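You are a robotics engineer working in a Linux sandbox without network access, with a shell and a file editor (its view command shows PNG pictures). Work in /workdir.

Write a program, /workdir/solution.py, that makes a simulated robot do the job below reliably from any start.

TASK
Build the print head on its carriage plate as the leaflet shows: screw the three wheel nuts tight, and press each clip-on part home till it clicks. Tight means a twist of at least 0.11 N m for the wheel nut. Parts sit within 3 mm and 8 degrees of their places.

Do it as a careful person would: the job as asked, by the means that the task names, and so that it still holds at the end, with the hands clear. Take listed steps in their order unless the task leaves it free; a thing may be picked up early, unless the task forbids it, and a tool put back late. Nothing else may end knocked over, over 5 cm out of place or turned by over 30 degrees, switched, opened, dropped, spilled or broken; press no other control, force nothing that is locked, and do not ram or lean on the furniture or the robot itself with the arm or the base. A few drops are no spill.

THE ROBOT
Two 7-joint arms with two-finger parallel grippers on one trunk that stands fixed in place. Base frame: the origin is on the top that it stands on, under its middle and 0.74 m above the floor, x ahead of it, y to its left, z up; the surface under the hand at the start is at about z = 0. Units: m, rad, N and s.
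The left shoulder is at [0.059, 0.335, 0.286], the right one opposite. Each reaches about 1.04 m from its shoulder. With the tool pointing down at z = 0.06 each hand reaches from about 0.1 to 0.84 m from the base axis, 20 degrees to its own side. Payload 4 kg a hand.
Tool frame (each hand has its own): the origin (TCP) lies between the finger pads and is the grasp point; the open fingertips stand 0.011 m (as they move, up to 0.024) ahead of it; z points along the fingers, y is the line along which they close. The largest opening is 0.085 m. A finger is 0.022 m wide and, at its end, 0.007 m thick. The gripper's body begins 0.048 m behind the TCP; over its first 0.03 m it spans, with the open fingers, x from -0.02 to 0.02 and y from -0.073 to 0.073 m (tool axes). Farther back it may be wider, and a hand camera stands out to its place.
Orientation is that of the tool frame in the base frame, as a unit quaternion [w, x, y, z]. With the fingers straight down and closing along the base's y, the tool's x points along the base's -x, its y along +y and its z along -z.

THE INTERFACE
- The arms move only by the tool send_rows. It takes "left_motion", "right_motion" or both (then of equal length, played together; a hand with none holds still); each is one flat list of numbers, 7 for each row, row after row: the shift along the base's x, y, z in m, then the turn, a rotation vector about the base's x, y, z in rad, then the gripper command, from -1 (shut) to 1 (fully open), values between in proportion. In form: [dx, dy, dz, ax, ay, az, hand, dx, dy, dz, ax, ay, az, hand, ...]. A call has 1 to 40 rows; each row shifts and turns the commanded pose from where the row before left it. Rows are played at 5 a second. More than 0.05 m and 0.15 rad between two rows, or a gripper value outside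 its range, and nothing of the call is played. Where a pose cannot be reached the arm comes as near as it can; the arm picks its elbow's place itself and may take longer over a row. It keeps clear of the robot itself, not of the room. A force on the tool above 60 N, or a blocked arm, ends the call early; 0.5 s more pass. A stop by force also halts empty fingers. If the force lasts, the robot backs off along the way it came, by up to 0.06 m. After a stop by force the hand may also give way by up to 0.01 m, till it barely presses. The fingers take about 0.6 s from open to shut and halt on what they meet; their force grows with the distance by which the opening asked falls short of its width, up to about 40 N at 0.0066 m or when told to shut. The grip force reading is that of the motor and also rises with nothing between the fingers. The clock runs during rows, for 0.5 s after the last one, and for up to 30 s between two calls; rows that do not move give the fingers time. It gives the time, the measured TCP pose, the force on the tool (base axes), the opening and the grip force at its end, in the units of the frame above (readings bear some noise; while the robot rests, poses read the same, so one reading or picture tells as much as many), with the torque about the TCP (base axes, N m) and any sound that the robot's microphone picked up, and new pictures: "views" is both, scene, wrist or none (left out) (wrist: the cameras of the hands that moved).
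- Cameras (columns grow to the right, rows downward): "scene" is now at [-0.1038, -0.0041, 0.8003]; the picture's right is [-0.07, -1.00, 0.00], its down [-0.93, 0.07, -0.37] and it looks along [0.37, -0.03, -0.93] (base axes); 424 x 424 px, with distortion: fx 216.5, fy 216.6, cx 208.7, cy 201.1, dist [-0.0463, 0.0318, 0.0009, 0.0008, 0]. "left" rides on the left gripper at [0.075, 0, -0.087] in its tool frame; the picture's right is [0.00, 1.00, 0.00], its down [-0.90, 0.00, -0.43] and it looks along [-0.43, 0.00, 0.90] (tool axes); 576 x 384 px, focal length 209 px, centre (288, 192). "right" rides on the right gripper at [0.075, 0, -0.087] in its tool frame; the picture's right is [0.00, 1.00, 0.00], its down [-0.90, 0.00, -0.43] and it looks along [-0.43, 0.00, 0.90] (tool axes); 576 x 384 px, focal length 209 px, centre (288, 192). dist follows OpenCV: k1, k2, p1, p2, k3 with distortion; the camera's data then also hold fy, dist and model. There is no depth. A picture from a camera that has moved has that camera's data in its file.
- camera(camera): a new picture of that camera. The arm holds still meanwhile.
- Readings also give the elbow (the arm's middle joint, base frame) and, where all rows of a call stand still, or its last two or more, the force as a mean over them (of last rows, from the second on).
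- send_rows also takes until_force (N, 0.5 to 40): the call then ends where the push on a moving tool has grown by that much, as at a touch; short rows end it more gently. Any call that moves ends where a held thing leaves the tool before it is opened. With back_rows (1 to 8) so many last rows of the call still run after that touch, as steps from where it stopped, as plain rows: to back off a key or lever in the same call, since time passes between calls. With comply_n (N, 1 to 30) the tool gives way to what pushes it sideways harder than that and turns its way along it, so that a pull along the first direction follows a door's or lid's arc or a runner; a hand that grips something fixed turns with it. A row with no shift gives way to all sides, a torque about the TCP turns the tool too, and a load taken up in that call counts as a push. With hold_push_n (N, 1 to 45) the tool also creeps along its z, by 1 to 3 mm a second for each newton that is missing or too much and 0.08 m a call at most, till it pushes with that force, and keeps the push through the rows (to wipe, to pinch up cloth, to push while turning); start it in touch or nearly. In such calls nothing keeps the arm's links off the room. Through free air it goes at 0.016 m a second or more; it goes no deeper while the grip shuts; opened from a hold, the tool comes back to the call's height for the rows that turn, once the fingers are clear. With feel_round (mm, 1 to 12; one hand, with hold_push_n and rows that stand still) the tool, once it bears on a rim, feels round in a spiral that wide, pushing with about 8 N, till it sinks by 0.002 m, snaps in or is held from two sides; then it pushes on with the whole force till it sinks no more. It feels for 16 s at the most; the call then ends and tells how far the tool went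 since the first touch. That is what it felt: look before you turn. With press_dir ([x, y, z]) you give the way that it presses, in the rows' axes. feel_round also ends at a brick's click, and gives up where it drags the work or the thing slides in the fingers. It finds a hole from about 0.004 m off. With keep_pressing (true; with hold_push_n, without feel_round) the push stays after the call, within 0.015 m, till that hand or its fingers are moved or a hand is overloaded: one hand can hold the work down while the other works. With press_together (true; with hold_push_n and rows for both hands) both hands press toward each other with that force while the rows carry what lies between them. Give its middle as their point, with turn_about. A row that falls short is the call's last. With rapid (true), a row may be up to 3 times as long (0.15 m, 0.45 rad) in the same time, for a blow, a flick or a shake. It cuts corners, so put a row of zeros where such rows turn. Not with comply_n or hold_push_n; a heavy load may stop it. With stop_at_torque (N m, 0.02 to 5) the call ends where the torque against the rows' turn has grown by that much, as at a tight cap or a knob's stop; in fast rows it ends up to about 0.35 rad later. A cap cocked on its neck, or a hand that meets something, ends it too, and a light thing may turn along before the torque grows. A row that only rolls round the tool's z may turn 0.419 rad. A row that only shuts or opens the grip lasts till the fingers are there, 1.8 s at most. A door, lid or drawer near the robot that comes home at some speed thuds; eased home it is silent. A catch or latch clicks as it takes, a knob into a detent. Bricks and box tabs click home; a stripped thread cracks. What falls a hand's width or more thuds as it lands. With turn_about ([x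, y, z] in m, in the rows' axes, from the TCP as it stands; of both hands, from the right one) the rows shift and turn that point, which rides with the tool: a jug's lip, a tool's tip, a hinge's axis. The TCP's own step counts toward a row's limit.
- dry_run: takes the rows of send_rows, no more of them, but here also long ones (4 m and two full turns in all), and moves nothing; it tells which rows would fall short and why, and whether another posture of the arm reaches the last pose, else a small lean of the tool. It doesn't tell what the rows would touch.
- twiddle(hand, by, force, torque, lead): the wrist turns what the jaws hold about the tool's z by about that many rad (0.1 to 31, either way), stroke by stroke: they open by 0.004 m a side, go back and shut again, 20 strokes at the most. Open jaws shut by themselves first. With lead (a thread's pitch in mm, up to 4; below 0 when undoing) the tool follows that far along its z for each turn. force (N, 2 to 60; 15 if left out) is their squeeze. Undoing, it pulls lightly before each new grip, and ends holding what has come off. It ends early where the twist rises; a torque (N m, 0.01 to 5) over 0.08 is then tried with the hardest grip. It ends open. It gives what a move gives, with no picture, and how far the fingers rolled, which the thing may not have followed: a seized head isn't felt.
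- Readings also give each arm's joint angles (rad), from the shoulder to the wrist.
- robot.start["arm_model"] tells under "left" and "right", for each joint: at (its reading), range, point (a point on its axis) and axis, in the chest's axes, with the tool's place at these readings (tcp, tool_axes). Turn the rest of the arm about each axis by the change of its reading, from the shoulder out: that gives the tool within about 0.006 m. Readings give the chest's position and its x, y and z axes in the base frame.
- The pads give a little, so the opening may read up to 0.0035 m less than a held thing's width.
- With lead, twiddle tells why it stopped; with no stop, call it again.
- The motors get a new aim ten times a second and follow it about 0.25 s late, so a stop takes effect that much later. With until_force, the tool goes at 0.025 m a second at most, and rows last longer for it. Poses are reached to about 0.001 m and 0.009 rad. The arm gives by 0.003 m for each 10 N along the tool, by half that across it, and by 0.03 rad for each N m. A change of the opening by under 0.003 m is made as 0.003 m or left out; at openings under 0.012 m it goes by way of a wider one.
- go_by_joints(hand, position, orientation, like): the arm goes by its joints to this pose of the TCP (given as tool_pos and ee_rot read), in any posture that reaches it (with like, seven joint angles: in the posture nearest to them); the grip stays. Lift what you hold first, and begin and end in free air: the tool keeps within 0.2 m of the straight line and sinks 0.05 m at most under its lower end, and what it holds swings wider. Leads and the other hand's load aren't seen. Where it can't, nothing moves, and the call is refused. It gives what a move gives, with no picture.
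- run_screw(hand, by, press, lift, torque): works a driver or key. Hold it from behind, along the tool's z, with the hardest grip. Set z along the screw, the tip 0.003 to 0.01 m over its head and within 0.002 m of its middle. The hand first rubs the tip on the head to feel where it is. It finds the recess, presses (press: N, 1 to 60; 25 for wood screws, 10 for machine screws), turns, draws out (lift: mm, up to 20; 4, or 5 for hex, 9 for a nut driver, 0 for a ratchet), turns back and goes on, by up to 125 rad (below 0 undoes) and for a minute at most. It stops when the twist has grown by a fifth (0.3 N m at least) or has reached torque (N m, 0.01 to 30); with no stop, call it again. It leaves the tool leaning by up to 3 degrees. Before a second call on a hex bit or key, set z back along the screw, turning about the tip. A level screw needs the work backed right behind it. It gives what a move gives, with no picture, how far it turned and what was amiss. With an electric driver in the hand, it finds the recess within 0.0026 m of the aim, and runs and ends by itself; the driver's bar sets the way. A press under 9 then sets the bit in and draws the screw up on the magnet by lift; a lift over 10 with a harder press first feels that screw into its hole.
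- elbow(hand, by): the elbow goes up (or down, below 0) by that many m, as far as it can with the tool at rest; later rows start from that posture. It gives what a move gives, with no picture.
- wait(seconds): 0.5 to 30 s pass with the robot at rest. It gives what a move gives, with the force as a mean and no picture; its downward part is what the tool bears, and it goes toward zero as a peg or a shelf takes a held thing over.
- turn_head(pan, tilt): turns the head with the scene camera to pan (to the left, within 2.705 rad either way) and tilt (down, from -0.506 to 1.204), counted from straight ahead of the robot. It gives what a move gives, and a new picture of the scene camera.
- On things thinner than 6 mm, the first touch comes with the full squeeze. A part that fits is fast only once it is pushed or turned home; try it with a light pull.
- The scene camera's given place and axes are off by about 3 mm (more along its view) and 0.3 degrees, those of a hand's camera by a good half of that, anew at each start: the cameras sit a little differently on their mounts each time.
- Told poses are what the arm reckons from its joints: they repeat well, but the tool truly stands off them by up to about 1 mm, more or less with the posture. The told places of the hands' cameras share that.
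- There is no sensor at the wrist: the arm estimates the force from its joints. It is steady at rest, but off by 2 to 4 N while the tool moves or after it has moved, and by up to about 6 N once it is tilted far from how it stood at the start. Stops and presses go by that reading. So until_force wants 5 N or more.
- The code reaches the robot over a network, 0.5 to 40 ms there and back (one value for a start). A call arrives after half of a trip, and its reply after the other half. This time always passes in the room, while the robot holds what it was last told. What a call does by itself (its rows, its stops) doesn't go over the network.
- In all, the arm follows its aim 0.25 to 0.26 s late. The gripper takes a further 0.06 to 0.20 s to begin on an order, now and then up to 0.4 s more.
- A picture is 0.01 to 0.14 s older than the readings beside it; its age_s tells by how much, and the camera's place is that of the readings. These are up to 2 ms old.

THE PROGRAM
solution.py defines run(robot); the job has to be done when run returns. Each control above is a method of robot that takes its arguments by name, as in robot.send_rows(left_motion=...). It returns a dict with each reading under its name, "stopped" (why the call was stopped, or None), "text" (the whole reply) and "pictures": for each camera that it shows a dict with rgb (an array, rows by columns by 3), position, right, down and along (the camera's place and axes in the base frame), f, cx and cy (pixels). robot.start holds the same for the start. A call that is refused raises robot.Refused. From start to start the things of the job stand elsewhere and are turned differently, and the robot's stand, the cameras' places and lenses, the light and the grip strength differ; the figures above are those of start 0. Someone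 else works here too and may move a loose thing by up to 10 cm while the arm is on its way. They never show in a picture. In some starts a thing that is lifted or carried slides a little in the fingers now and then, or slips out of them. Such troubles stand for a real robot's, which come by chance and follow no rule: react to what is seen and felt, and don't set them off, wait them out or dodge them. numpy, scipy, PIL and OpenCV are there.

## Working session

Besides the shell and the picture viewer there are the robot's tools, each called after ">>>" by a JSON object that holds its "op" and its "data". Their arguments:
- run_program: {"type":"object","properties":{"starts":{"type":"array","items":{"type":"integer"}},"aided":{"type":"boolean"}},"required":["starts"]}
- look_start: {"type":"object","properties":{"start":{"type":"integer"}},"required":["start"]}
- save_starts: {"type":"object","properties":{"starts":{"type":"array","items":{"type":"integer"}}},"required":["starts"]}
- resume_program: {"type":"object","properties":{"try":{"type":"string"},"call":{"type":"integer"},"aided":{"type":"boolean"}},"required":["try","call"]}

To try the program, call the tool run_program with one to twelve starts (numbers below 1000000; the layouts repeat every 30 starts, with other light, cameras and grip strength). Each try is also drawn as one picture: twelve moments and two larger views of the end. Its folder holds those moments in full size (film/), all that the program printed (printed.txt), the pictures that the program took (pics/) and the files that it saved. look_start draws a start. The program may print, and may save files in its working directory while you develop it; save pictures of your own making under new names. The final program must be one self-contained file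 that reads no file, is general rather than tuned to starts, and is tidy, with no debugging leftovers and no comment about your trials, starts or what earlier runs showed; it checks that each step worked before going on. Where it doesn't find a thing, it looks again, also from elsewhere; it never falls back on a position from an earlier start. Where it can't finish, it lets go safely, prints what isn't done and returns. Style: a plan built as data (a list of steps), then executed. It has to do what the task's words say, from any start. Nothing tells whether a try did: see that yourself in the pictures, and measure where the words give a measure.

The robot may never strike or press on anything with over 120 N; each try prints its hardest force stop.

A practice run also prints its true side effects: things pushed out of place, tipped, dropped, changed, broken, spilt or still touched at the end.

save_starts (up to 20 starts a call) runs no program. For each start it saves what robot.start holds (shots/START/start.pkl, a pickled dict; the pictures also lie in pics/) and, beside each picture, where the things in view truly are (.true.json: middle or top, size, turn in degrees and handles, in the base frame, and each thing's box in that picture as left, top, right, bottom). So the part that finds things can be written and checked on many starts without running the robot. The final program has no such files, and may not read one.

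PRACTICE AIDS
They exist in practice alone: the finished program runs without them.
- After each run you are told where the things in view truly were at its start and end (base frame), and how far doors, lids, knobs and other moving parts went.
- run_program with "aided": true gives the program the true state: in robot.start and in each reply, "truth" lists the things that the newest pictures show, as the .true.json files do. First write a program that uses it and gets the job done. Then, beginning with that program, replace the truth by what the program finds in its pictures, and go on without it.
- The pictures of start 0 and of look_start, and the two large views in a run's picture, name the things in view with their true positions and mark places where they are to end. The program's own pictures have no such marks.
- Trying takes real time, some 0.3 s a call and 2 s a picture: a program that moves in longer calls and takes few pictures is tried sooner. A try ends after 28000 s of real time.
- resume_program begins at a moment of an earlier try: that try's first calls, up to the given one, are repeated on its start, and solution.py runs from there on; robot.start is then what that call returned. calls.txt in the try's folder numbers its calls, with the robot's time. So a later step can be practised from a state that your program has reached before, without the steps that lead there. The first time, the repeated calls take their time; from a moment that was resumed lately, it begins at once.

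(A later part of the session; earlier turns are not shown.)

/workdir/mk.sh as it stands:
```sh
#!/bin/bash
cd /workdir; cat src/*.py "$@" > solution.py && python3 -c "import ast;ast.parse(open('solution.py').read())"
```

```bash
cd /workdir && cat src/g_job.py dev/log.py dev/nonut.py; cat dev/rv.py dev/ed.py
```

```text
# ---------------------------------------------------------------- the work

TIGHT = 0.16        # N m, with a margin over the twist that the task asks for
PITCH = 0.8         # mm
TRIALS = [(0, 0), (1.3, 0), (-1.3, 0), (0, 1.2), (0, -1.2), (2.5, 0), (-2.5, 0)]    # mm beside the seat, in the tool's axes
SEARCH_ORDER = [SADDLE, GUARD, PROBE, NUT, BLOWER, FAN, CLAMP, HOT_END, SPACER, WHEEL, SHROUD, BELT_GRIP]


class Setback(Exception):
    """An attempt has failed; another may work."""


class Stuck(Exception):
    """The job can't go on."""


def survey_poses(side):
    return [pointing_down(0.34, 0.36 * side, 0.17, np.pi) @ spin(y=-0.35), pointing_down(0.42, 0.36 * side, 0.17, np.pi),
            pointing_down(0.42, 0.11 * side, 0.17, np.pi), pointing_down(0.24, 0.08 * side, 0.17, np.pi),
            pointing_down(0.16, -0.08 * side, 0.17, np.pi - side * np.pi / 2)]


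class Bench:
    """Knows where the board and the parts are, and looks for them."""

    def __init__(self, robot):
        self.arms = [Arm(robot, "left"), Arm(robot, "right")]
        self.board = None
        self.loose, self.done = [], []
        self.mirages = []               # parts that a close look did not bear out

    def fitted(self, board):
        return [Part(step.kind, seat_of(step, board), 1.0) for step in self.done]

    def solids(self, board):
        return [(part.kind.shape, part.frame) for part in self.fitted(board)]

    def around(self, but=None):
        return Surroundings(self.board, self.arms, [part for part in self.loose + self.fitted(self.board) if part is not but])

    def go(self, arm, goal, opening=None):
        """Takes one hand to the goal, with the other out of its way."""
        for other in self.arms:
            if other is not arm or not len(arm.load) and abs(arm.reading("joint angles")[2]) > 1.1:
                other.go_home()
        return arm.travel(goal, opening)

    def views_from(self, arm, poses):
        views = []
        for tool in poses:
            self.go(arm, tool, WIDEST)
            views.append(arm.look())
        return views

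    def survey(self, twist):
        """Pictures of the whole table, with the hands twisted by that angle."""
        views = []
        for arm in self.arms:
            poses = [arm.freed(tool @ spin(z=twist)) for tool in survey_poses(arm.sign)]
            own = self.views_from(arm, [tool for tool in poses if arm.chain.solve(tool) is not None])
            arm.table_colour = table_colour(own) if arm.table_colour is None else arm.table_colour
            views += own
        return views

    def look_around(self, arm, part, distance):
        return self.views_from(arm, viewpoints(arm, part.frame, part.place, distance, self.around()))

    def set_up(self):
        """Finds the board, the plate as each arm sees it, and the parts."""
        for arm in self.arms:
            arm.swing_home()
        views = []
        for twist in (0, 0.7, -0.7):
            views += self.survey(twist)
            board = find_board(views)
            if board is not None:
                break
        else:
            raise Stuck("the board is nowhere to be seen")
        board, self.loose, self.mirages = calibrate(views, board, self.solids(board)), [], []
        for arm in reversed(self.arms):
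            arm.board = board
            close = self.views_from(arm, [pointing_down(*board[:2, 3], 0.1 + 0.02 * abs(k), np.pi - arm.sign * (1.5 * k + 0.6))
                                          for k in (1, 0, -1)])
            arm.board = self.board = calibrate(close, board, self.solids(board))
            if agreement(close, PLATE, arm.board, self.solids(board))[0] < 0.35:
                raise Stuck("the plate can't be made out")
            views += close
        for kind in SEARCH_ORDER:
            self.note(views, kind)

    def missing(self, kind):
        return sum(step.kind is kind for step in PLAN[len(self.done):]) - sum(part.kind is kind for part in self.loose)

    def note(self, views, kind, on_plate=False):
        """Adds the missing parts of that kind which the pictures show."""
        if self.missing(kind) > 0:
            known = self.loose + self.fitted(self.board) + [part for part in self.mirages if part.kind is kind]
            self.loose += search(views, kind, self.board, known, self.missing(kind), on_plate)

    def look_for(self, kind, arm=None, last=None):
        """Looks for missing parts: where the arm last had one, and then all over the table."""
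        rounds = [lambda: [arm.look()], lambda: self.look_around(arm, last, 0.13)] if arm else []
        views = []
        for more in rounds + [partial(self.survey, twist) for twist in (0, 0.7, -0.7)]:
            views += more()
            for on_plate in (False, True):
                self.note(views, kind, on_plate)
            if self.missing(kind) <= 0:
                return
        self.mirages.clear()
        self.note(views, kind, True)

    def is_plain(self, part):
        """Whether one picture is enough to tell how the part lies."""
        heights = ground(self.board, apply(part.frame, part.kind.shape.cloud))
        return part.frame[2, 2] > 0.999 and np.ptp(heights) < MM and not part.kind.puzzling

    def examine(self, part, arm, thorough):
        """The part as new pictures show it: the one from where the hand is and, in doubt, some from its sides."""
        kind, painted = part.kind, (part.kind.painted.min(0) + part.kind.painted.max(0)) / 2

        def best_in(views, enough):
            found = [measured(views, kind, part.frame, arm.board)]
            found += [part_at(views, view, view.project(apply(part.frame, painted)), kind, arm.board, enough)
                      for view in views if view.shows(part.place[None]).all()]
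            others = [other for other in self.loose + self.fitted(arm.board) if other is not part]
            return max((seen for seen in found if seen and not any(seen.overlaps(other) for other in others)),
                       key=lambda seen: seen.score, default=Part(kind, part.frame, 0.0))

        views = [] if thorough else [arm.look()]
        seen = best_in(views, SURE + 0.12)
        if thorough or seen.score > SURE / 2 and not (seen.score > SURE and self.is_plain(seen)):
            views += self.look_around(arm, part, 0.075)
            seen = best_in(views, 1.0)
        self.loose.remove(part)
        if seen.score < 0.8 * SURE:
            self.mirages.append(part)
            self.look_for(kind, arm, part)
            raise Setback(f"the {kind.name} is not where it was")
        for index, other in enumerate(self.loose):
            if norm(other.place - seen.place) < 0.08:
                fresh = measured(views, other.kind, other.frame, arm.board)
                self.loose[index] = fresh if fresh.score > max(SURE, 0.8 * other.score) else other
        self.loose.append(seen)
        return seen


class Fitter(Bench):
    """Takes the parts and fits them."""

    def __init__(self, robot):
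        super().__init__(robot)
        self.failures = []              # arms and tool poses with which the present step has gone wrong
        self.detour = 0                 # the cost of setting a part down on the way; it grows each time
        self.held = None

    def carry_out(self, step):
        self.failures, self.detour, trouble = [], 5, None
        for _ in range(10):
            try:
                grasp = self.take(self.choose(step))
                if grasp.direct and self.mount(grasp, step):
                    self.done.append(step)
                    return
                self.detour += 3
                self.set_down()
            except Setback as setback:
                trouble = setback
        raise Stuck(trouble or f"the {step.kind.name} won't go onto its seat")

    def choose(self, step):
        """A grasp, planned on fresh pictures, of a part for the step or else of one that is in its way."""
        if self.missing(step.kind) > 0:
            self.look_for(step.kind)
        parts = [part for part in self.loose if part.kind is step.kind]
        if not parts:
            raise Stuck(f"no {step.kind.name} is to be found")
        grasp, part = self.fresh_grasp(parts, seat_of(step, self.board))
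        if not grasp:
            near = [other for other in self.loose if other is not part and norm(other.place - part.place) < 0.07]
            grasp = near and self.fresh_grasp(near, None)[0]
        if not grasp:
            raise Setback(f"the fingers can't get at the {step.kind.name}")
        return grasp

    def fresh_grasp(self, parts, seat):
        """Goes to the handiest of the parts and examines it; gives its grasp, if there is one, and the part."""
        plans = [(best_grasp(part, seat, self.around(part), self.failures, self.detour), part) for part in parts]
        grasp, part = min(plans, key=lambda plan: plan[0].cost if plan[0] else np.inf)
        arm = grasp.arm if grasp else max(self.arms, key=lambda arm: arm.sign * part.place[1])
        thorough = not grasp or not self.is_plain(part) or bool(self.failures)
        if not thorough:
            self.go(arm, arm.freed(grasp.tool), WIDEST)
        part = self.examine(part, arm, thorough)
        return best_grasp(part, seat, self.around(part), self.failures, self.detour), part

    def give_up(self, grasp, reason):
        """Opens the fingers and draws back from a grasp that has gone wrong."""
        self.failures.append((grasp.arm, grasp.tool))
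        grasp.arm.grip(grasp.opening)
        grasp.arm.rise()
        raise Setback(reason)

    def take(self, grasp):
        """Closes the fingers on the part and lifts it; the grasp then tells where it sits in them."""
        arm, part, kind = grasp.arm, grasp.part, grasp.part.kind
        above = arm.freed(grasp.tool)
        self.go(arm, above, grasp.opening)
        if not arm.is_at(above, 6 * MM) or not arm.lower(grasp.tool):
            self.give_up(grasp, f"the hand is stopped short of the {kind.name}")
        view, rim = arm.look(), [(BOARD, shift(z=-MM) @ arm.board)]
        frame = fit([view], kind.shape, part.frame, spread((2, 2, 0.1), (0.1, 0.1, 4 if kind.turns else 0.1)),
                    others=rim, level=True)
        plain = view.shows(apply(frame, kind.shape.cloud), rim).mean() > 0.6 and not self.failures
        if plain and likeness(view, kind, frame, 2)[0] < SURE / 2 and agreement([view], kind.shape, frame, rim)[0] < 0.4:
            self.give_up(grasp, f"the {kind.name} is not between the fingers")
        arm.grip(0)
        if abs(arm.opening - grasp.handle.width) > 3.5 * MM:
            self.give_up(grasp, f"the fingers have not closed squarely on the {kind.name}")
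        moved = apply(frame, kind.shape.middle) - part.place + grasp.tool[:3, 3] - arm.tool[:3, 3]
        grasp.hold = pose(moved @ arm.tool[:3, :3] * (1, 0, 1)) @ grasp.hold
        if grasp.direct:
            grasp.hold = self.hold_in(arm.look(), grasp)
        self.loose.remove(part)
        self.lift(grasp)
        return grasp

    def lift(self, grasp):
        self.held, grasp.arm.load = grasp, apply(grasp.hold, grasp.part.kind.shape.corners)
        grasp.arm.rise()
        self.check_hold()

    def hold_in(self, view, grasp):
        """The held part's frame in the tool's, as the picture shows it."""
        return inverse(view.tool) @ fit([view], grasp.part.kind.shape, view.tool @ grasp.hold, spread((1.5, 1.5, 0.05), 0.05))

    def check_hold(self):
        """If the part has left the fingers, looks for it."""
        grasp = self.held
        arm, kind = grasp.arm, grasp.part.kind
        if arm.opening < grasp.handle.width - 4 * MM or "left the tool" in (arm.reply["stopped"] or ""):
            last = Part(kind, laid_level(kind.shape, arm.tool @ grasp.hold, self.board), 0.0)
            self.release()
            arm.travel(arm.freed(arm.aim), WIDEST)
            self.look_for(kind, arm, last)
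            raise Setback(f"the {kind.name} has slipped out of the fingers")

    def release(self):
        grasp, self.held = self.held, None
        grasp.arm.load = np.zeros((0, 3))
        grasp.arm.grip(grasp.opening)

    def carry(self, goal):
        self.go(self.held.arm, goal)
        self.check_hold()

    def set_down(self):
        """Puts the held part on a free spot, or else back where it was."""
        grasp = self.held
        arm, kind = grasp.arm, grasp.part.kind
        for goal in (landing(grasp, self.around()), grasp.tool):
            if goal is not None:
                self.carry(arm.freed(goal))
                if arm.is_at(arm.freed(goal), 0.01, 0.1):
                    break
        arm.lower(goal)
        self.check_hold()
        self.loose.append(Part(kind, laid_level(kind.shape, arm.tool @ grasp.hold, self.board), SURE))
        self.release()
        arm.rise()

    def line_up(self, grasp, step):
        """Brings the part over its seat and measures both in one picture. Gives the seat, or None if the part
        has slid in the fingers."""
        arm, shape = grasp.arm, step.kind.shape
        self.carry(shift(z=MM * (step.hover + 3)) @ seat_of(step, arm.board) @ inverse(grasp.hold))
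        view = arm.look()
        hold = self.hold_in(view, grasp)
        if abs(hold[0, 3] - grasp.hold[0, 3]) > 1.3 * MM:
            return None
        arm.middles.append(apply(hold, grasp.handle.point)[1])
        grasp.hold = shift(y=(np.median(arm.middles) - arm.middles[-1]) / 2) @ hold
        others = self.solids(arm.board) + [(shape, view.tool @ hold)]
        board = fit([view], PLATE, arm.board, spread((1, 1, 0.01), (0.01, 0.01, 0.1)), (2.5, 2, 1.5), others)
        if agreement([view], PLATE, board, others)[0] < 0.35:
            self.set_down()
            self.set_up()
            raise Setback("the plate is not where it was")
        return seat_of(step, board)

    def mount(self, grasp, step):
        """Fits the held part and tells whether it did; if not, it holds it again."""
        arm, seat = grasp.arm, self.line_up(grasp, step)
        if seat is None:
            return False
        clicks, goal = arm.clicks, seat @ inverse(grasp.hold)

        def height():
            return (arm.tool[2, 3] - goal[2, 3]) / MM

        def goes_in(aside):
            arm.follow([shift(z=MM * step.hover) @ goal @ shift(*MM * np.array(aside))])
            arm.touch(MM * (step.hover + 4))
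            if step.action == "clip" and arm.clicks == clicks:
                arm.press(25, 1)
            self.check_hold()
            return arm.clicks > clicks or height() < step.entry

        if any(goes_in(aside) for aside in TRIALS):
            left, left_at = height(), arm.aim
            self.release()
            if step.action == "screw":
                home = self.tighten(grasp, seat, left)
            elif step.action == "clip":
                if arm.clicks == clicks:
                    self.touch_top(grasp, seat, left)
                    arm.press(54, 5)
                home = arm.clicks > clicks
            else:
                home = (left < 1.2 or self.touch_top(grasp, seat, left) < 1.5) and self.shows_on(seat, step.kind, arm)
            arm.rise()
            if home:
                return True
            arm.travel(arm.freed(left_at), grasp.opening)
            arm.lower(left_at)
            arm.grip(0)
        self.failures.append((arm, grasp.tool))
        self.lift(grasp)
        return False

    def touch_top(self, grasp, seat, height):
        """Sets both fingertips on the part, which stands about so many mm over its seat; tells how many it is."""
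        arm, cloud, width = grasp.arm, grasp.part.kind.shape.cloud, grasp.handle.width
        opening, top = max(7 * MM, width - 14 * MM), cloud[norm(cloud[:, :2]) < width / 2 + MM, 2].max()
        goal = seat @ pose(top * UP, grasp.hold[:3, :3].T) @ shift(z=-fingertip(opening))
        above = shift(z=MM * (max(height, 2) + 6)) @ goal
        arm.follow([shift(z=above[2, 3] - arm.aim[2, 3]) @ arm.aim, above], pace=0.01)
        arm.grip(opening)
        arm.touch(arm.tool[2, 3] - goal[2, 3] + 5 * MM)
        return (arm.tool[2, 3] - goal[2, 3]) / MM

    def tighten(self, grasp, seat, height):
        """Runs the nut down its stud, from so many mm over its seat. It is tight once a new try can't turn it any
        more. Tells whether it is tight and down; if not, it is undone."""
        arm, tight = grasp.arm, False
        goal = seat @ inverse(shift(x=-grasp.hold[0, 3]) @ grasp.hold)
        arm.follow([shift(z=MM * height) @ goal])
        for _ in range(7):
            stopped = arm.call("twiddle", hand=arm.side, by=31, force=15, torque=TIGHT, lead=PITCH)
            tight = "torque" in (stopped or "") and arm.reply["fingers rolled"] < 1
            if tight:
                break
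        arm.grip(grasp.opening)
        height = self.touch_top(grasp, seat, height)
        if tight and height < 1.8:
            return True
        arm.rise()
        arm.travel(shift(z=MM * height) @ goal, grasp.opening)
        for _ in range(3):
            if arm.call("twiddle", hand=arm.side, by=-31, force=15, lead=-PITCH):
                break
        arm.grip(grasp.opening)
        return False

    def shows_on(self, seat, kind, arm):
        """Whether a picture from above shows the part on its seat."""
        arm.rise()
        return likeness(arm.look(), kind, seat, 2)[0] > SURE / 2

    def clear_away(self):
        """Sets down what is still held and takes the hands away."""
        if self.held:
            with suppress(Setback):
                self.set_down()
        for arm in self.arms:
            arm.go_home()


def run(robot):
    fitter = Fitter(robot)
    try:
        fitter.set_up()
        for step in PLAN:
            fitter.carry_out(step)
    except (Stuck, robot.Refused) as reason:
        print(f"Stopped: {reason}.")
    fitter.clear_away()
    undone = [f"{step.action} the {step.kind.name}" for step in PLAN[len(fitter.done):]]
    print("Not done: " + ", ".join(undone) + "." if undone else "The print head is built.")


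# ================= development logging (not part of the final file)
import pickle,time,traceback
np.set_printoptions(precision=2,suppress=True,linewidth=220)
NAMES={'spacer':'wheel spacer','wheel':'carriage wheel','nut':'wheel nut','saddle':'hot end saddle','hot end':'hot end','clamp':'hot end clamp','shroud':'fan shroud','fan':'hot end fan','guard':'fan guard','blower':'part blower','probe':'bed probe','belt grip':'belt grip'}
class D: f=None; calls=[]; t=0; truth=[]; notes=[]; fitter=None
def log(*a): print(f'[{len(D.calls)} {D.t:.0f}s c{time.process_time():.0f}]',*a,file=D.f,flush=True)
def show(T): return np.r_[T[:3,3]/MM,np.degrees(turn_of(T))]
class Proxy:
    def __init__(s,r): s.r=r; s.start=r.start; s.Refused=r.Refused
    def __getattr__(s,n):
        def f(**k):
            try: o=getattr(s.r,n)(**k)
            except s.Refused as e: D.calls.append((n,k,str(e))); log('REFUSED',n,e); raise
            d={a:b for a,b in o.items() if a!='pictures'}; d['pictures']={c:{a:b for a,b in p.items() if a!='rgb'} for c,p in o.get('pictures',{}).items()}
            D.calls.append((n,k,d)); D.t=o.get('time_s',D.t)
            if o.get('truth'): D.truth=o['truth']
            x=[l for l in o['text'].split('\n') if l and not l.startswith(('left_','right_','time_s','chest','head','truth','pictures','stopped: None'))]
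            x=' | '.join(l for l in x if 'joints allow' not in l and 'changed by as much as was asked' not in l)
            if n!='camera' and x and x!='heard: snap': log('   ~',n,x[:330])
            return o
        return f
def vs_truth(p):
    ts=[t for t in D.truth if t['name']==NAMES[p.kind.name]]
    if not ts: return ''
    t=min(ts,key=lambda t:norm(p.place-t['centre'])); e=wrap(np.radians(t['yaw']-np.degrees(np.arctan2(p.frame[1,0],p.frame[0,0])))*p.kind.turns)/max(p.kind.turns,1)
    return f"| truth off {(p.place-t['centre'])/MM} yaw {np.degrees(e):.0f} tilt {t['tilt']}"
def dpart(p): return f"{p.kind.name} {p.place/MM} up {p.frame[2,:3]} score {p.score:.2f}"
def dgrasp(g):
    h=apply(g.hold,g.handle.point)
    return f"{g.arm.side} {'direct' if g.direct else 'DETOUR up->'+str(g.lying[2,:3])} cost {g.cost:.1f} lean {np.degrees(np.arccos(min(1,-g.tool[2,2])))*np.sign(-g.tool[2,0]):.0f} slide {h[0]/MM:.1f} depth {(fingertip(g.handle.width)-h[2])/MM:.1f} w {g.handle.width/MM:.0f} open {g.opening/MM:.0f}"
def hook(cls,name,after=None,before=None):
    old=getattr(cls,name) if cls else globals()[name]
    def new(*a,**k):
        if before: before(*a,**k)
        r=old(*a,**k)
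        if after: after(r,*a,**k)
        return r
    if cls: setattr(cls,name,new)
    else: globals()[name]=new
def note(x): D.notes.append(x); log('!!',x)
hook(Fitter,'carry_out',before=lambda s,st:(setattr(D,'fitter',s),log('=====',len(s.done),st.kind.name)))
hook(Bench,'set_up',after=lambda r,s:[log('board',a.side,show(a.board),'trim',show(a.trim)) for a in s.arms]+[log('found',dpart(p)) for p in s.loose]+[note('missing '+k.name) for k in SEARCH_ORDER if s.missing(k)])
hook(Bench,'look_for',before=lambda s,k,*a:log('look_for',k.name),after=lambda r,s,k,*a:log('  now',[dpart(p) for p in s.loose if p.kind is k]))
hook(Bench,'survey',before=lambda s,t:log('survey',t))
hook(Bench,'look_around',after=lambda r,*a:log('looked around',len(r)))
hook(Bench,'examine',after=lambda r,s,p,a,t:log('examined',dpart(r),'moved',round(norm(r.place-p.place)/MM,1),vs_truth(r)))
hook(Fitter,'take',before=lambda s,g:log('take',dgrasp(g)),after=lambda r,s,g:log('  width',g.arm.opening,'joints',g.arm.reading('joint angles')))
hook(Fitter,'set_down',before=lambda s:log('set down'),after=lambda r,s:log('  at',dpart(s.loose[-1])))
def _hold(r,s,v,g):
    sh=g.part.kind.shape; F=v.tool@r
    log('  hold',(r-g.hold)[:3,3]/MM,'y',round(apply(r,g.handle.point)[1]/MM,2),'agree %.2f/%d'%agreement([v],sh,F),'like %.2f'%likeness(v,g.part.kind,F)[0])
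hook(Fitter,'hold_in',after=_hold)
hook(Fitter,'line_up',after=lambda r,s,g,st:note('slid '+st.kind.name) if r is None else (log('  seat',show(inverse(seat_of(st,g.arm.board))@r)),setattr(D,'goal',r@inverse(g.hold))))
def _rel(a): return f"rel {(a.tool[:3,3]-D.goal[:3,3])/MM} F {a.reading('ft_force')} clicks {a.clicks} w {a.opening}"
hook(Arm,'touch',after=lambda r,a,d:log('  touch',_rel(a)))
hook(Arm,'press',after=lambda r,a,f,n:log('  press',f,'peak',D.calls[-2][2][a.side+'_ft_force'][2],_rel(a)))
hook(Arm,'lower',after=lambda r,a,g:log('  lower',r,(a.tool[:3,3]-g[:3,3])/MM,'turn',np.degrees(twist_between(g,a.tool)[3:])))
hook(Arm,'travel',after=lambda r,a,g,o=None:None if a.is_at(g) else log('  !travel off',a.side,show(g)[:3],(a.tool[:3,3]-g[:3,3])/MM,np.degrees(twist_between(g,a.tool)[3:]),a.reading('joint angles')))
hook(Arm,'swing_home',before=lambda a:log('swing',a.side,a.reading('joint angles')))
hook(Fitter,'touch_top',after=lambda r,s,g,se,h:log('  touch_top',round(r,2)))
hook(Fitter,'mount',after=lambda r,s,g,st:None if r else note('no mount '+st.kind.name))
hook(Fitter,'tighten',after=lambda r,s,g,se,h:log('  tightened',r,_rel(g.arm)))
hook(Setback,'__init__',before=lambda s,m:note(m))
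_like=likeness
def likeness(v,k,F,reach=1):
    r=_like(v,k,F,reach); who=sys._getframe(1).f_code.co_name
    if who in('take','shows_on'): log('  %s look %.2f area %d'%(who,*r[:2]))
    return r
import sys
_run=run
def run(robot):
    D.f=open('log.txt','w'); t0=time.time()
    try: _run(Proxy(robot))
    except Exception: log(traceback.format_exc()); print('EXC',traceback.format_exc()[-300:])
    pickle.dump((dict(robot.start,pictures={}),D.calls),open('calls.pkl','wb'))
    print(f'sim {D.t:.0f}s real {time.time()-t0:.0f}s cpu {time.process_time():.0f}s calls {len(D.calls)}',D.notes)
Fitter.tighten=lambda s,g,seat,h: True
"""Views from a logged run: R=Run(dir); R.view(n) with n = 1-based call number."""
exec(open('/workdir/dev/off.py').read())
import re
class Run:
    def __init__(s,d):
        s.d=d if d.startswith('/') else '/workdir/runs/'+d
        s.start,s.calls=pickle.load(open(s.d+'/calls.pkl','rb')); s.log=open(s.d+'/log.txt').read().split('\n')
        s.files=dict(zip(s.looks(),sorted([f for f in glob.glob(s.d+'/pics/*.png') if not os.path.basename(f).startswith('000')],key=lambda f:int(os.path.basename(f).split('_')[0]))))
        class Rb: start=s.start; Refused=Exception
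        s.arms={k:Arm(Rb,k) for k in('left','right')}
        for l in s.log:
            m=re.search(r'board (\w+) \[(.*?)\] trim \[(.*?)\]',l)
            if m:
                f=lambda t:(lambda v:pose(v[:3]*MM,turn(np.radians(v[3:]))))(np.array(t.split(),float))
                a=s.arms[m[1]]; a.board=f(m[2]); a.trim=f(m[3])
        for k,a in s.arms.items():
            ns=[n for n in s.looks() if s.calls[n-1][1]['camera']==k][:5]
            a.table_colour=table_colour([s.view(n) for n in ns])
    def looks(s,a=0,b=10**6): return [n+1 for n,c in enumerate(s.calls) if c[0]=='camera' and a<n+1<=b]
    def view(s,n):
        name,k,d=s.calls[n-1]; side=k['camera']; arm=s.arms[side]; arm.reply=s.start
        for c in s.calls[:n][::-1]:
            if c[0]!='camera' and isinstance(c[2],dict) and (c[1].get('hand')==side or side+'_motion' in c[1]): arm.reply=c[2]; break
        p=dict(d['pictures'][side]); p['rgb']=cv2.imread(s.files[n])[:,:,::-1].copy()
        v=View(p,arm); v.truth=d.get('truth',[]); v.n=n; v.opening=arm.opening; return v
    def lines(s,pat): return [(int(l[1:].split()[0]),l) for l in s.log if re.search(pat,l)]
def sub(f,a,b):
    s=open(f).read(); assert s.count(a)==1,(f,a,s.count(a)); open(f,'w').write(s.replace(a,b))
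def between(f,a,b,new):
    s=open(f).read(); i=s.index(a); j=s.index(b,i); open(f,'w').write(s[:i]+new+s[j:])
A,B,C,D,E,F,G=['/workdir/src/'+x for x in('a_geom.py','b_parts.py','c_fit.py','d_find.py','e_arm.py','f_grasp.py','g_job.py')]
L='/workdir/dev/log.py'
```

```bash
cd /workdir && ./mk.sh dev/log.py && wc -l solution.py
```

```text
1733 solution.py
```

>>> {"op": "run_program", "data": {"starts": [23,15,17,28,29,19,25,3], "aided": true}}

```text
start 23: the program ran to its end; ended at 1674 s after 624 calls; force stops 0; side effects: none; picture: runs/015_start23/film.png
truly, at the start (base frame, m): wheel spacer middle [0.208, 0.235, 0.014], turned -90.0 degrees; carriage wheel middle [0.227, 0.301, 0.014], turned -136.0 degrees; carriage wheel middle [0.268, 0.29, 0.014], turned -90.0 degrees; wheel spacer middle [0.227, 0.367, 0.014], turned -10.0 degrees; carriage wheel middle [0.258, 0.429, 0.014], turned -145.0 degrees; hot end middle [0.216, -0.095, 0.02], turned -90.0 degrees; wheel nut middle [0.342, 0.441, 0.016], turned 38.0 degrees; wheel nut middle [0.308, 0.387, 0.016], turned -7.0 degrees; wheel nut middle [0.396, 0.335, 0.016], turned -123.0 degrees; hot end saddle middle [0.219, -0.03, 0.025], turned -90.0 degrees; hot end clamp middle [0.208, -0.165, 0.015], turned -80.0 degrees; fan shroud middle [0.314, -0.257, 0.023], turned 106.0 degrees; hot end fan middle [0.33, -0.197, 0.014], turned 159.0 degrees; fan guard middle [0.257, -0.162, 0.014], turned 8.0 degrees; bed probe middle [0.307, 0.222, 0.017], turned -19.0 degrees; part blower middle [0.403, -0.129, 0.016], turned 16.0 degrees
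truly, at the end (base frame, m): carriage wheel middle [0.327, 0.071, 0.028], turned -138.0 degrees; wheel spacer middle [0.286, 0.105, 0.018], turned -135.0 degrees; carriage wheel middle [0.286, 0.105, 0.028], turned -77.0 degrees; wheel spacer middle [0.327, 0.071, 0.018], turned -50.0 degrees; wheel nut middle [0.326, 0.071, 0.041], turned -22.0 degrees; wheel nut middle [0.286, 0.106, 0.041], turned -67.0 degrees; hot end saddle middle [0.23, 0.106, 0.029], turned -90.0 degrees; fan shroud middle [0.225, 0.105, 0.032], turned -90.0 degrees; fan guard middle [0.225, 0.105, 0.056], turned 0.0 degrees; bed probe middle [0.219, 0.155, 0.021], turned -90.0 degrees; part blower middle [0.22, 0.06, 0.02], turned -90.0 degrees; belt grip middle [0.284, 0.162, 0.021], turned 90.0 degrees; belt grip middle [0.284, 0.05, 0.021], turned 90.0 degrees; yellow filament refill middle [0.603, -0.425, 0.075], turned -95.0 degrees; purple filament refill middle [0.603, -0.425, 0.025], turned -87.0 degrees; spiral vase middle [0.633, 0.57, 0.035], turned 90.0 degrees
The print head is built.
sim 1674s real 3889s cpu 208s calls 624 ['the fingers have not closed squarely on the spacer', 'the spacer is not where it was', 'the hand is stopped short of the spacer', 'the nut has slipped out of the fingers', 'the fan has slipped out of the fingers']

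start 15: the program ran to its end; ended at 1588 s after 566 calls; force stops 0; side effects: none; picture: runs/015_start15/film.png
truly, at the start (base frame, m): wheel spacer middle [0.205, 0.063, 0.014], turned -173.0 degrees; carriage wheel middle [0.124, -0.24, 0.005], turned -71.0 degrees; carriage wheel middle [0.268, 0.04, 0.014], turned -90.0 degrees; carriage wheel middle [0.268, 0.095, 0.014], turned -90.0 degrees; hot end middle [0.183, -0.337, 0.021], turned 117.0 degrees; wheel nut middle [0.27, 0.159, 0.016], turned -176.0 degrees; wheel nut middle [0.413, 0.099, 0.016], turned -166.0 degrees; wheel nut middle [0.312, 0.02, 0.016], turned -98.0 degrees; hot end saddle middle [0.219, -0.28, 0.025], turned -90.0 degrees; fan shroud middle [0.437, -0.427, 0.023], turned 173.0 degrees; hot end fan middle [0.345, -0.379, 0.014], turned 42.0 degrees; fan guard middle [0.263, -0.449, 0.014], turned -44.0 degrees; bed probe middle [0.318, 0.169, 0.017], turned -47.0 degrees; part blower middle [0.334, -0.46, 0.016], turned -14.0 degrees; belt grip middle [0.449, -0.05, 0.008], turned -83.0 degrees; belt grip middle [0.346, 0.05, 0.017], turned -175.0 degrees
truly, at the end (base frame, m): wheel spacer middle [0.327, -0.11, 0.018], turned -173.0 degrees; carriage wheel middle [0.286, -0.145, 0.028], turned -95.0 degrees; wheel spacer middle [0.286, -0.145, 0.018], turned -109.0 degrees; carriage wheel middle [0.327, -0.11, 0.028], turned -105.0 degrees; wheel spacer middle [0.327, -0.18, 0.018], turned -81.0 degrees; carriage wheel middle [0.327, -0.18, 0.028], turned -110.0 degrees; hot end middle [0.229, -0.146, 0.031], turned -90.0 degrees; wheel nut middle [0.327, -0.18, 0.041], turned 149.0 degrees; wheel nut middle [0.287, -0.145, 0.041], turned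 -155.0 degrees; wheel nut middle [0.327, -0.11, 0.041], turned -110.0 degrees; hot end saddle middle [0.231, -0.146, 0.029], turned -90.0 degrees; hot end clamp middle [0.252, -0.146, 0.046], turned 90.0 degrees; fan shroud middle [0.226, -0.146, 0.032], turned -90.0 degrees; fan guard middle [0.226, -0.146, 0.056], turned 0.0 degrees; bed probe middle [0.22, -0.096, 0.021], turned -90.0 degrees; part blower middle [0.22, -0.191, 0.02], turned -90.0 degrees
The print head is built.
sim 1588s real 3867s cpu 199s calls 566 ['slid nut', 'no mount nut']

start 17: the simulator could not run this start; take another

start 28: the program ran to its end; ended at 1523 s after 529 calls; force stops 0; side effects: none; picture: runs/015_start28/film.png
truly, at the start (base frame, m): wheel spacer middle [0.235, 0.162, 0.014], turned 2.0 degrees; carriage wheel middle [0.144, 0.147, 0.005], turned -64.0 degrees; wheel spacer middle [0.229, -0.147, 0.014], turned -79.0 degrees; carriage wheel middle [0.268, 0.14, 0.014], turned -90.0 degrees; wheel spacer middle [0.216, 0.3, 0.014], turned -173.0 degrees; carriage wheel middle [0.407, 0.181, 0.014], turned 115.0 degrees; hot end middle [0.147, -0.261, 0.011], turned -180.0 degrees; wheel nut middle [0.406, 0.257, 0.016], turned 33.0 degrees; wheel nut middle [0.319, 0.222, 0.016], turned -38.0 degrees; wheel nut middle [0.25, 0.205, 0.016], turned 110.0 degrees; hot end saddle middle [0.087, -0.187, 0.016], turned -153.0 degrees; hot end clamp middle [0.187, -0.379, 0.015], turned 41.0 degrees; fan shroud middle [0.318, -0.185, 0.028], turned -90.0 degrees; hot end fan middle [0.239, -0.377, 0.014], turned -7.0 degrees; fan guard middle [0.295, -0.336, 0.014], turned 91.0 degrees; bed probe middle [0.287, 0.278, 0.017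], turned 128.0 degrees
truly, at the end (base frame, m): carriage wheel middle [0.287, -0.045, 0.028], turned -67.0 degrees; wheel spacer middle [0.287, -0.045, 0.018], turned 20.0 degrees; carriage wheel middle [0.327, -0.08, 0.028], turned -96.0 degrees; wheel spacer middle [0.327, -0.08, 0.018], turned -141.0 degrees; carriage wheel middle [0.326, -0.01, 0.028], turned 98.0 degrees; hot end middle [0.23, -0.045, 0.031], turned -90.0 degrees; wheel nut middle [0.327, -0.01, 0.041], turned 22.0 degrees; wheel nut middle [0.327, -0.08, 0.041], turned -64.0 degrees; wheel nut middle [0.287, -0.045, 0.041], turned 94.0 degrees; hot end saddle middle [0.231, -0.045, 0.029], turned -90.0 degrees; hot end clamp middle [0.252, -0.045, 0.046], turned 90.0 degrees; fan shroud middle [0.226, -0.045, 0.032], turned -90.0 degrees; hot end fan middle [0.226, -0.045, 0.052], turned 0.0 degrees; fan guard middle [0.226, -0.045, 0.056], turned 90.0 degrees; bed probe middle [0.22, 0.005, 0.021], turned -90.0 degrees; part blower middle [0.22, -0.09, 0.02], turned -89.0 degrees
The print head is built.
sim 1523s real 3646s cpu 162s calls 529 []

start 29: the program ran to its end; ended at 1447 s after 511 calls; force stops 0; side effects: none; picture: runs/015_start29/film.png
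truly, at the start (base frame, m): wheel spacer middle [0.271, -0.092, 0.014], turned 7.0 degrees; carriage wheel middle [0.318, 0.135, 0.014], turned -90.0 degrees; carriage wheel middle [0.076, 0.138, 0.005], turned -112.0 degrees; carriage wheel middle [0.378, 0.323, 0.014], turned 78.0 degrees; hot end middle [0.192, -0.204, 0.017], turned -147.0 degrees; wheel nut middle [0.29, 0.379, 0.007], turned 130.0 degrees; wheel nut middle [0.305, 0.299, 0.016], turned -88.0 degrees; wheel nut middle [0.297, 0.259, 0.016], turned -48.0 degrees; hot end saddle middle [0.269, -0.13, 0.025], turned -90.0 degrees; hot end clamp middle [0.133, -0.275, 0.006], turned 1.0 degrees; fan shroud middle [0.383, -0.116, 0.028], turned 139.0 degrees; hot end fan middle [0.326, -0.181, 0.014], turned 178.0 degrees; fan guard middle [0.31, -0.321, 0.014], turned 130.0 degrees; bed probe middle [0.438, 0.263, 0.017], turned 110.0 degrees; part blower middle [0.454, -0.303, 0.016], turned -158.0 degrees; belt grip middle [0.421, -0.008, 0.017], turned 120.0 degrees
truly, at the end (base frame, m): wheel spacer middle [0.376, -0.03, 0.018], turned -63.0 degrees; carriage wheel middle [0.336, 0.005, 0.028], turned -127.0 degrees; wheel spacer middle [0.336, 0.005, 0.018], turned 147.0 degrees; carriage wheel middle [0.376, -0.03, 0.028], turned 26.0 degrees; wheel nut middle [0.336, 0.005, 0.041], turned 54.0 degrees; wheel nut middle [0.376, -0.03, 0.041], turned -120.0 degrees; hot end saddle middle [0.28, 0.005, 0.029], turned -90.0 degrees; hot end clamp middle [0.301, 0.005, 0.046], turned 90.0 degrees; fan shroud middle [0.275, 0.005, 0.032], turned 90.0 degrees; fan guard middle [0.275, 0.005, 0.056], turned 180.0 degrees; bed probe middle [0.269, 0.055, 0.021], turned -90.0 degrees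; part blower middle [0.27, -0.041, 0.02], turned -90.0 degrees; belt grip middle [0.334, 0.061, 0.021], turned 90.0 degrees; belt grip middle [0.334, -0.051, 0.021], turned -90.0 degrees; yellow filament refill middle [0.653, -0.525, 0.075], turned -95.0 degrees; purple filament refill middle [0.653, -0.525, 0.025], turned -87.0 degrees
The print head is built.
sim 1447s real 3507s cpu 155s calls 511 ['the wheel has slipped out of the fingers', 'the saddle is not where it was']

start 19: the simulator could not run this start; take another

start 25: the program ran to its end; ended at 1628 s after 606 calls; force stops 0; side effects: none; picture: runs/015_start25/film.png
truly, at the start (base frame, m): wheel spacer middle [0.268, 0.186, 0.014], turned 165.0 degrees; carriage wheel middle [0.318, 0.135, 0.014], turned -90.0 degrees; carriage wheel middle [0.081, 0.175, 0.005], turned -174.0 degrees; wheel spacer middle [0.255, 0.311, 0.014], turned 113.0 degrees; carriage wheel middle [0.383, 0.287, 0.014], turned -75.0 degrees; hot end middle [0.27, -0.138, 0.02], turned 9.0 degrees; wheel nut middle [0.509, 0.23, 0.01], turned -89.0 degrees; wheel nut middle [0.411, 0.234, 0.016], turned -111.0 degrees; wheel nut middle [0.317, 0.249, 0.016], turned 55.0 degrees; hot end saddle middle [0.1, -0.211, 0.016], turned -133.0 degrees; hot end clamp middle [0.244, -0.325, 0.015], turned 153.0 degrees; fan shroud middle [0.368, -0.135, 0.028], turned -90.0 degrees; hot end fan middle [0.336, -0.195, 0.014], turned 27.0 degrees; fan guard middle [0.362, -0.279, 0.014], turned 167.0 degrees; bed probe middle [0.447, 0.3, 0.017], turned 108.0 degrees; part blower middle [0.438, -0.324, 0.016], turned 176.0 degrees
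truly, at the end (base frame, m): wheel spacer middle [0.376, 0.04, 0.018], turned 117.0 degrees; carriage wheel middle [0.376, -0.03, 0.028], turned -104.0 degrees; wheel spacer middle [0.376, -0.03, 0.018], turned 111.0 degrees; carriage wheel middle [0.336, 0.005, 0.028], turned -150.0 degrees; wheel spacer middle [0.336, 0.005, 0.018], turned 113.0 degrees; carriage wheel middle [0.376, 0.04, 0.028], turned -105.0 degrees; hot end middle [0.279, 0.005, 0.031], turned -90.0 degrees; wheel nut middle [0.336, 0.005, 0.041], turned -157.0 degrees; wheel nut middle [0.376, 0.04, 0.041], turned -130.0 degrees; wheel nut middle [0.376, -0.03, 0.041], turned 23.0 degrees; hot end saddle middle [0.28, 0.005, 0.029], turned -90.0 degrees; hot end clamp middle [0.301, 0.005, 0.046], turned -90.0 degrees; fan shroud middle [0.275, 0.005, 0.032], turned -90.0 degrees; hot end fan middle [0.295, 0.009, 0.056], turned 136.0 degrees; fan guard middle [0.362, -0.279, 0.014], turned 167.0 degrees; bed probe middle [0.447, 0.3, 0.017], turned 108.0 degrees
Stopped: no fan is to be found.
Not done: clip the fan, clip the guard, clip the blower, clip the probe, clip the belt grip, clip the belt grip.
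sim 1628s real 3622s cpu 167s calls 606 ['the spacer is not between the fingers', 'the spacer is not where it was', 'the wheel has slipped out of the fingers', 'no mount saddle', 'slid hot end', 'no mount hot end', 'the fan has slipped out of the fingers']

start 3: the simulator could not run this start; take another
```

```bash
cd /workdir && ls runs | tail -12; ls runs/015_start17 runs/015_start19 runs/015_start3 2>&1 | head -20; grep -n "=====" runs/015_start25/log.txt
```

```text
014_start10
014_start14
014_start23
014_start27
015_start15
015_start17
015_start19
015_start23
015_start25
015_start28
015_start29
015_start3
runs/015_start17:
log.txt
pics
printed.txt
solution.py

runs/015_start19:
log.txt
pics
printed.txt
solution.py

runs/015_start3:
log.txt
pics
printed.txt
solution.py
25:[36 74s c16] ===== 0 spacer
36:[51 106s c17] ===== 1 spacer
47:[66 125s c18] ===== 2 spacer
67:[104 197s c21] ===== 3 wheel
87:[131 233s c132] ===== 4 wheel
98:[146 254s c133] ===== 5 wheel
117:[172 296s c135] ===== 6 nut
134:[195 510s c136] ===== 7 nut
151:[218 724s c137] ===== 8 nut
186:[276 1032s c142] ===== 9 saddle
235:[361 1174s c146] ===== 10 hot end
258:[391 1222s c148] ===== 11 clamp
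279:[430 1304s c151] ===== 12 shroud
293:[451 1333s c151] ===== 13 fan
```

```bash
cd /workdir && for s in 17 19 3; do echo "--- $s"; cat runs/015_start$s/printed.txt | tail -5; tail -6 runs/015_start$s/log.txt | cut -c1-250; ls runs/015_start$s/pics | wc -l; ls -la --time-style=full-iso runs/015_start$s | head; done; free -m
```

```text
--- 17
[96 202s c24]   hold [-0.33  0.08  0.  ] y 1.12 agree 0.61/86 like 0.47
[96 202s c24]   seat [ 0.1   0.52 -0.    0.    0.    0.07]
[98 206s c24]   touch rel [ 0.27 -0.59  0.07] F [-1.3  0.4  1.2] clicks 0 w 0.012
[101 208s c25]   shows_on look 0.34 area 231
[101 208s c25] ===== 2 spacer
[110 233s c37] looked around 4
90
total 112
drwxr-xr-x  4 agent agent  4096 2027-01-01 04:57:46.317961709 +0000 .
drwxr-xr-x 40 agent agent  4096 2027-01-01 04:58:19.369963103 +0000 ..
drwxr-xr-x  2 agent agent  4096 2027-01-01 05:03:33.021976332 +0000 .link
-rw-r--r--  1 agent agent  4625 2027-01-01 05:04:31.681978807 +0000 log.txt
drwxr-xr-x  2 agent agent  4096 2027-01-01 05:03:32.893976327 +0000 pics
-rw-r--r--  1 agent agent     0 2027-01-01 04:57:45.091374951 +0000 printed.txt
-rw-r--r--  1 agent agent 88316 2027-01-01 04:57:44.773961644 +0000 solution.py
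--- 19
[98 191s c16]   lower True [-0.2   0.27 -0.33] turn [-0.03  0.18  0.37]
[99 191s c16]   take look 0.74 area 464
[101 193s c16]   width 0.0124 joints [ 0.36  0.36  0.29  2.33 -0.17  0.73  0.1 ]
[101 193s c16] set down
[103 199s c17]   lower True [-0.26  0.17 -0.03] turn [-0.14  0.05  0.04]
[105 202s c18]   at spacer [416.8  194.85  14.  ] up [-0. -0.  1.] score 0.30
84
total 112
drwxr-xr-x  4 agent agent  4096 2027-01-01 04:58:20.301963142 +0000 .
drwxr-xr-x 40 agent agent  4096 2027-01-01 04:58:19.369963103 +0000 ..
drwxr-xr-x  2 agent agent  4096 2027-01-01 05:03:33.013976332 +0000 .link
-rw-r--r--  1 agent agent  4778 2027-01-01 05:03:10.333975375 +0000 log.txt
drwxr-xr-x  2 agent agent  4096 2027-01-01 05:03:32.889976327 +0000 pics
-rw-r--r--  1 agent agent     0 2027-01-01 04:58:19.677963116 +0000 printed.txt
-rw-r--r--  1 agent agent 88316 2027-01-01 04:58:19.374159512 +0000 solution.py
--- 3
[118 196s c19]   width 0.0243 joints [ 0.46  0.35  0.19  2.26 -0.13  0.54 -0.74]
[120 198s c19]   hold [ 0.2  -0.02  0.01] y -0.34 agree 0.26/181 like 0.56
[120 198s c19]   seat [-0.34  0.79 -0.   -0.   -0.    0.1 ]
[122 202s c19]   touch rel [ 0.42 -0.22  0.15] F [ 0.9 -0.4  2.4] clicks 0 w 0.0243
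[125 205s c50]   shows_on look 0.63 area 706
[125 205s c54] ===== 5 wheel
92
total 120
drwxr-xr-x  4 agent agent  4096 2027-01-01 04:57:46.401961713 +0000 .
drwxr-xr-x 40 agent agent  4096 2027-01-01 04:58:19.369963103 +0000 ..
drwxr-xr-x  2 agent agent 12288 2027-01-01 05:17:52.910012601 +0000 .link
-rw-r--r--  1 agent agent  6309 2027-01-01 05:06:47.249984525 +0000 log.txt
drwxr-xr-x  2 agent agent  4096 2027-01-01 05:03:05.561975174 +0000 pics
-rw-r--r--  1 agent agent     0 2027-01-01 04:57:45.172176549 +0000 printed.txt
-rw-r--r--  1 agent agent 88316 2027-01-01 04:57:44.857305683 +0000 solution.py
               total        used        free      shared  buff/cache   available
Mem:            3984         273        3800          13          70        3711
Swap:              0           0           0
```

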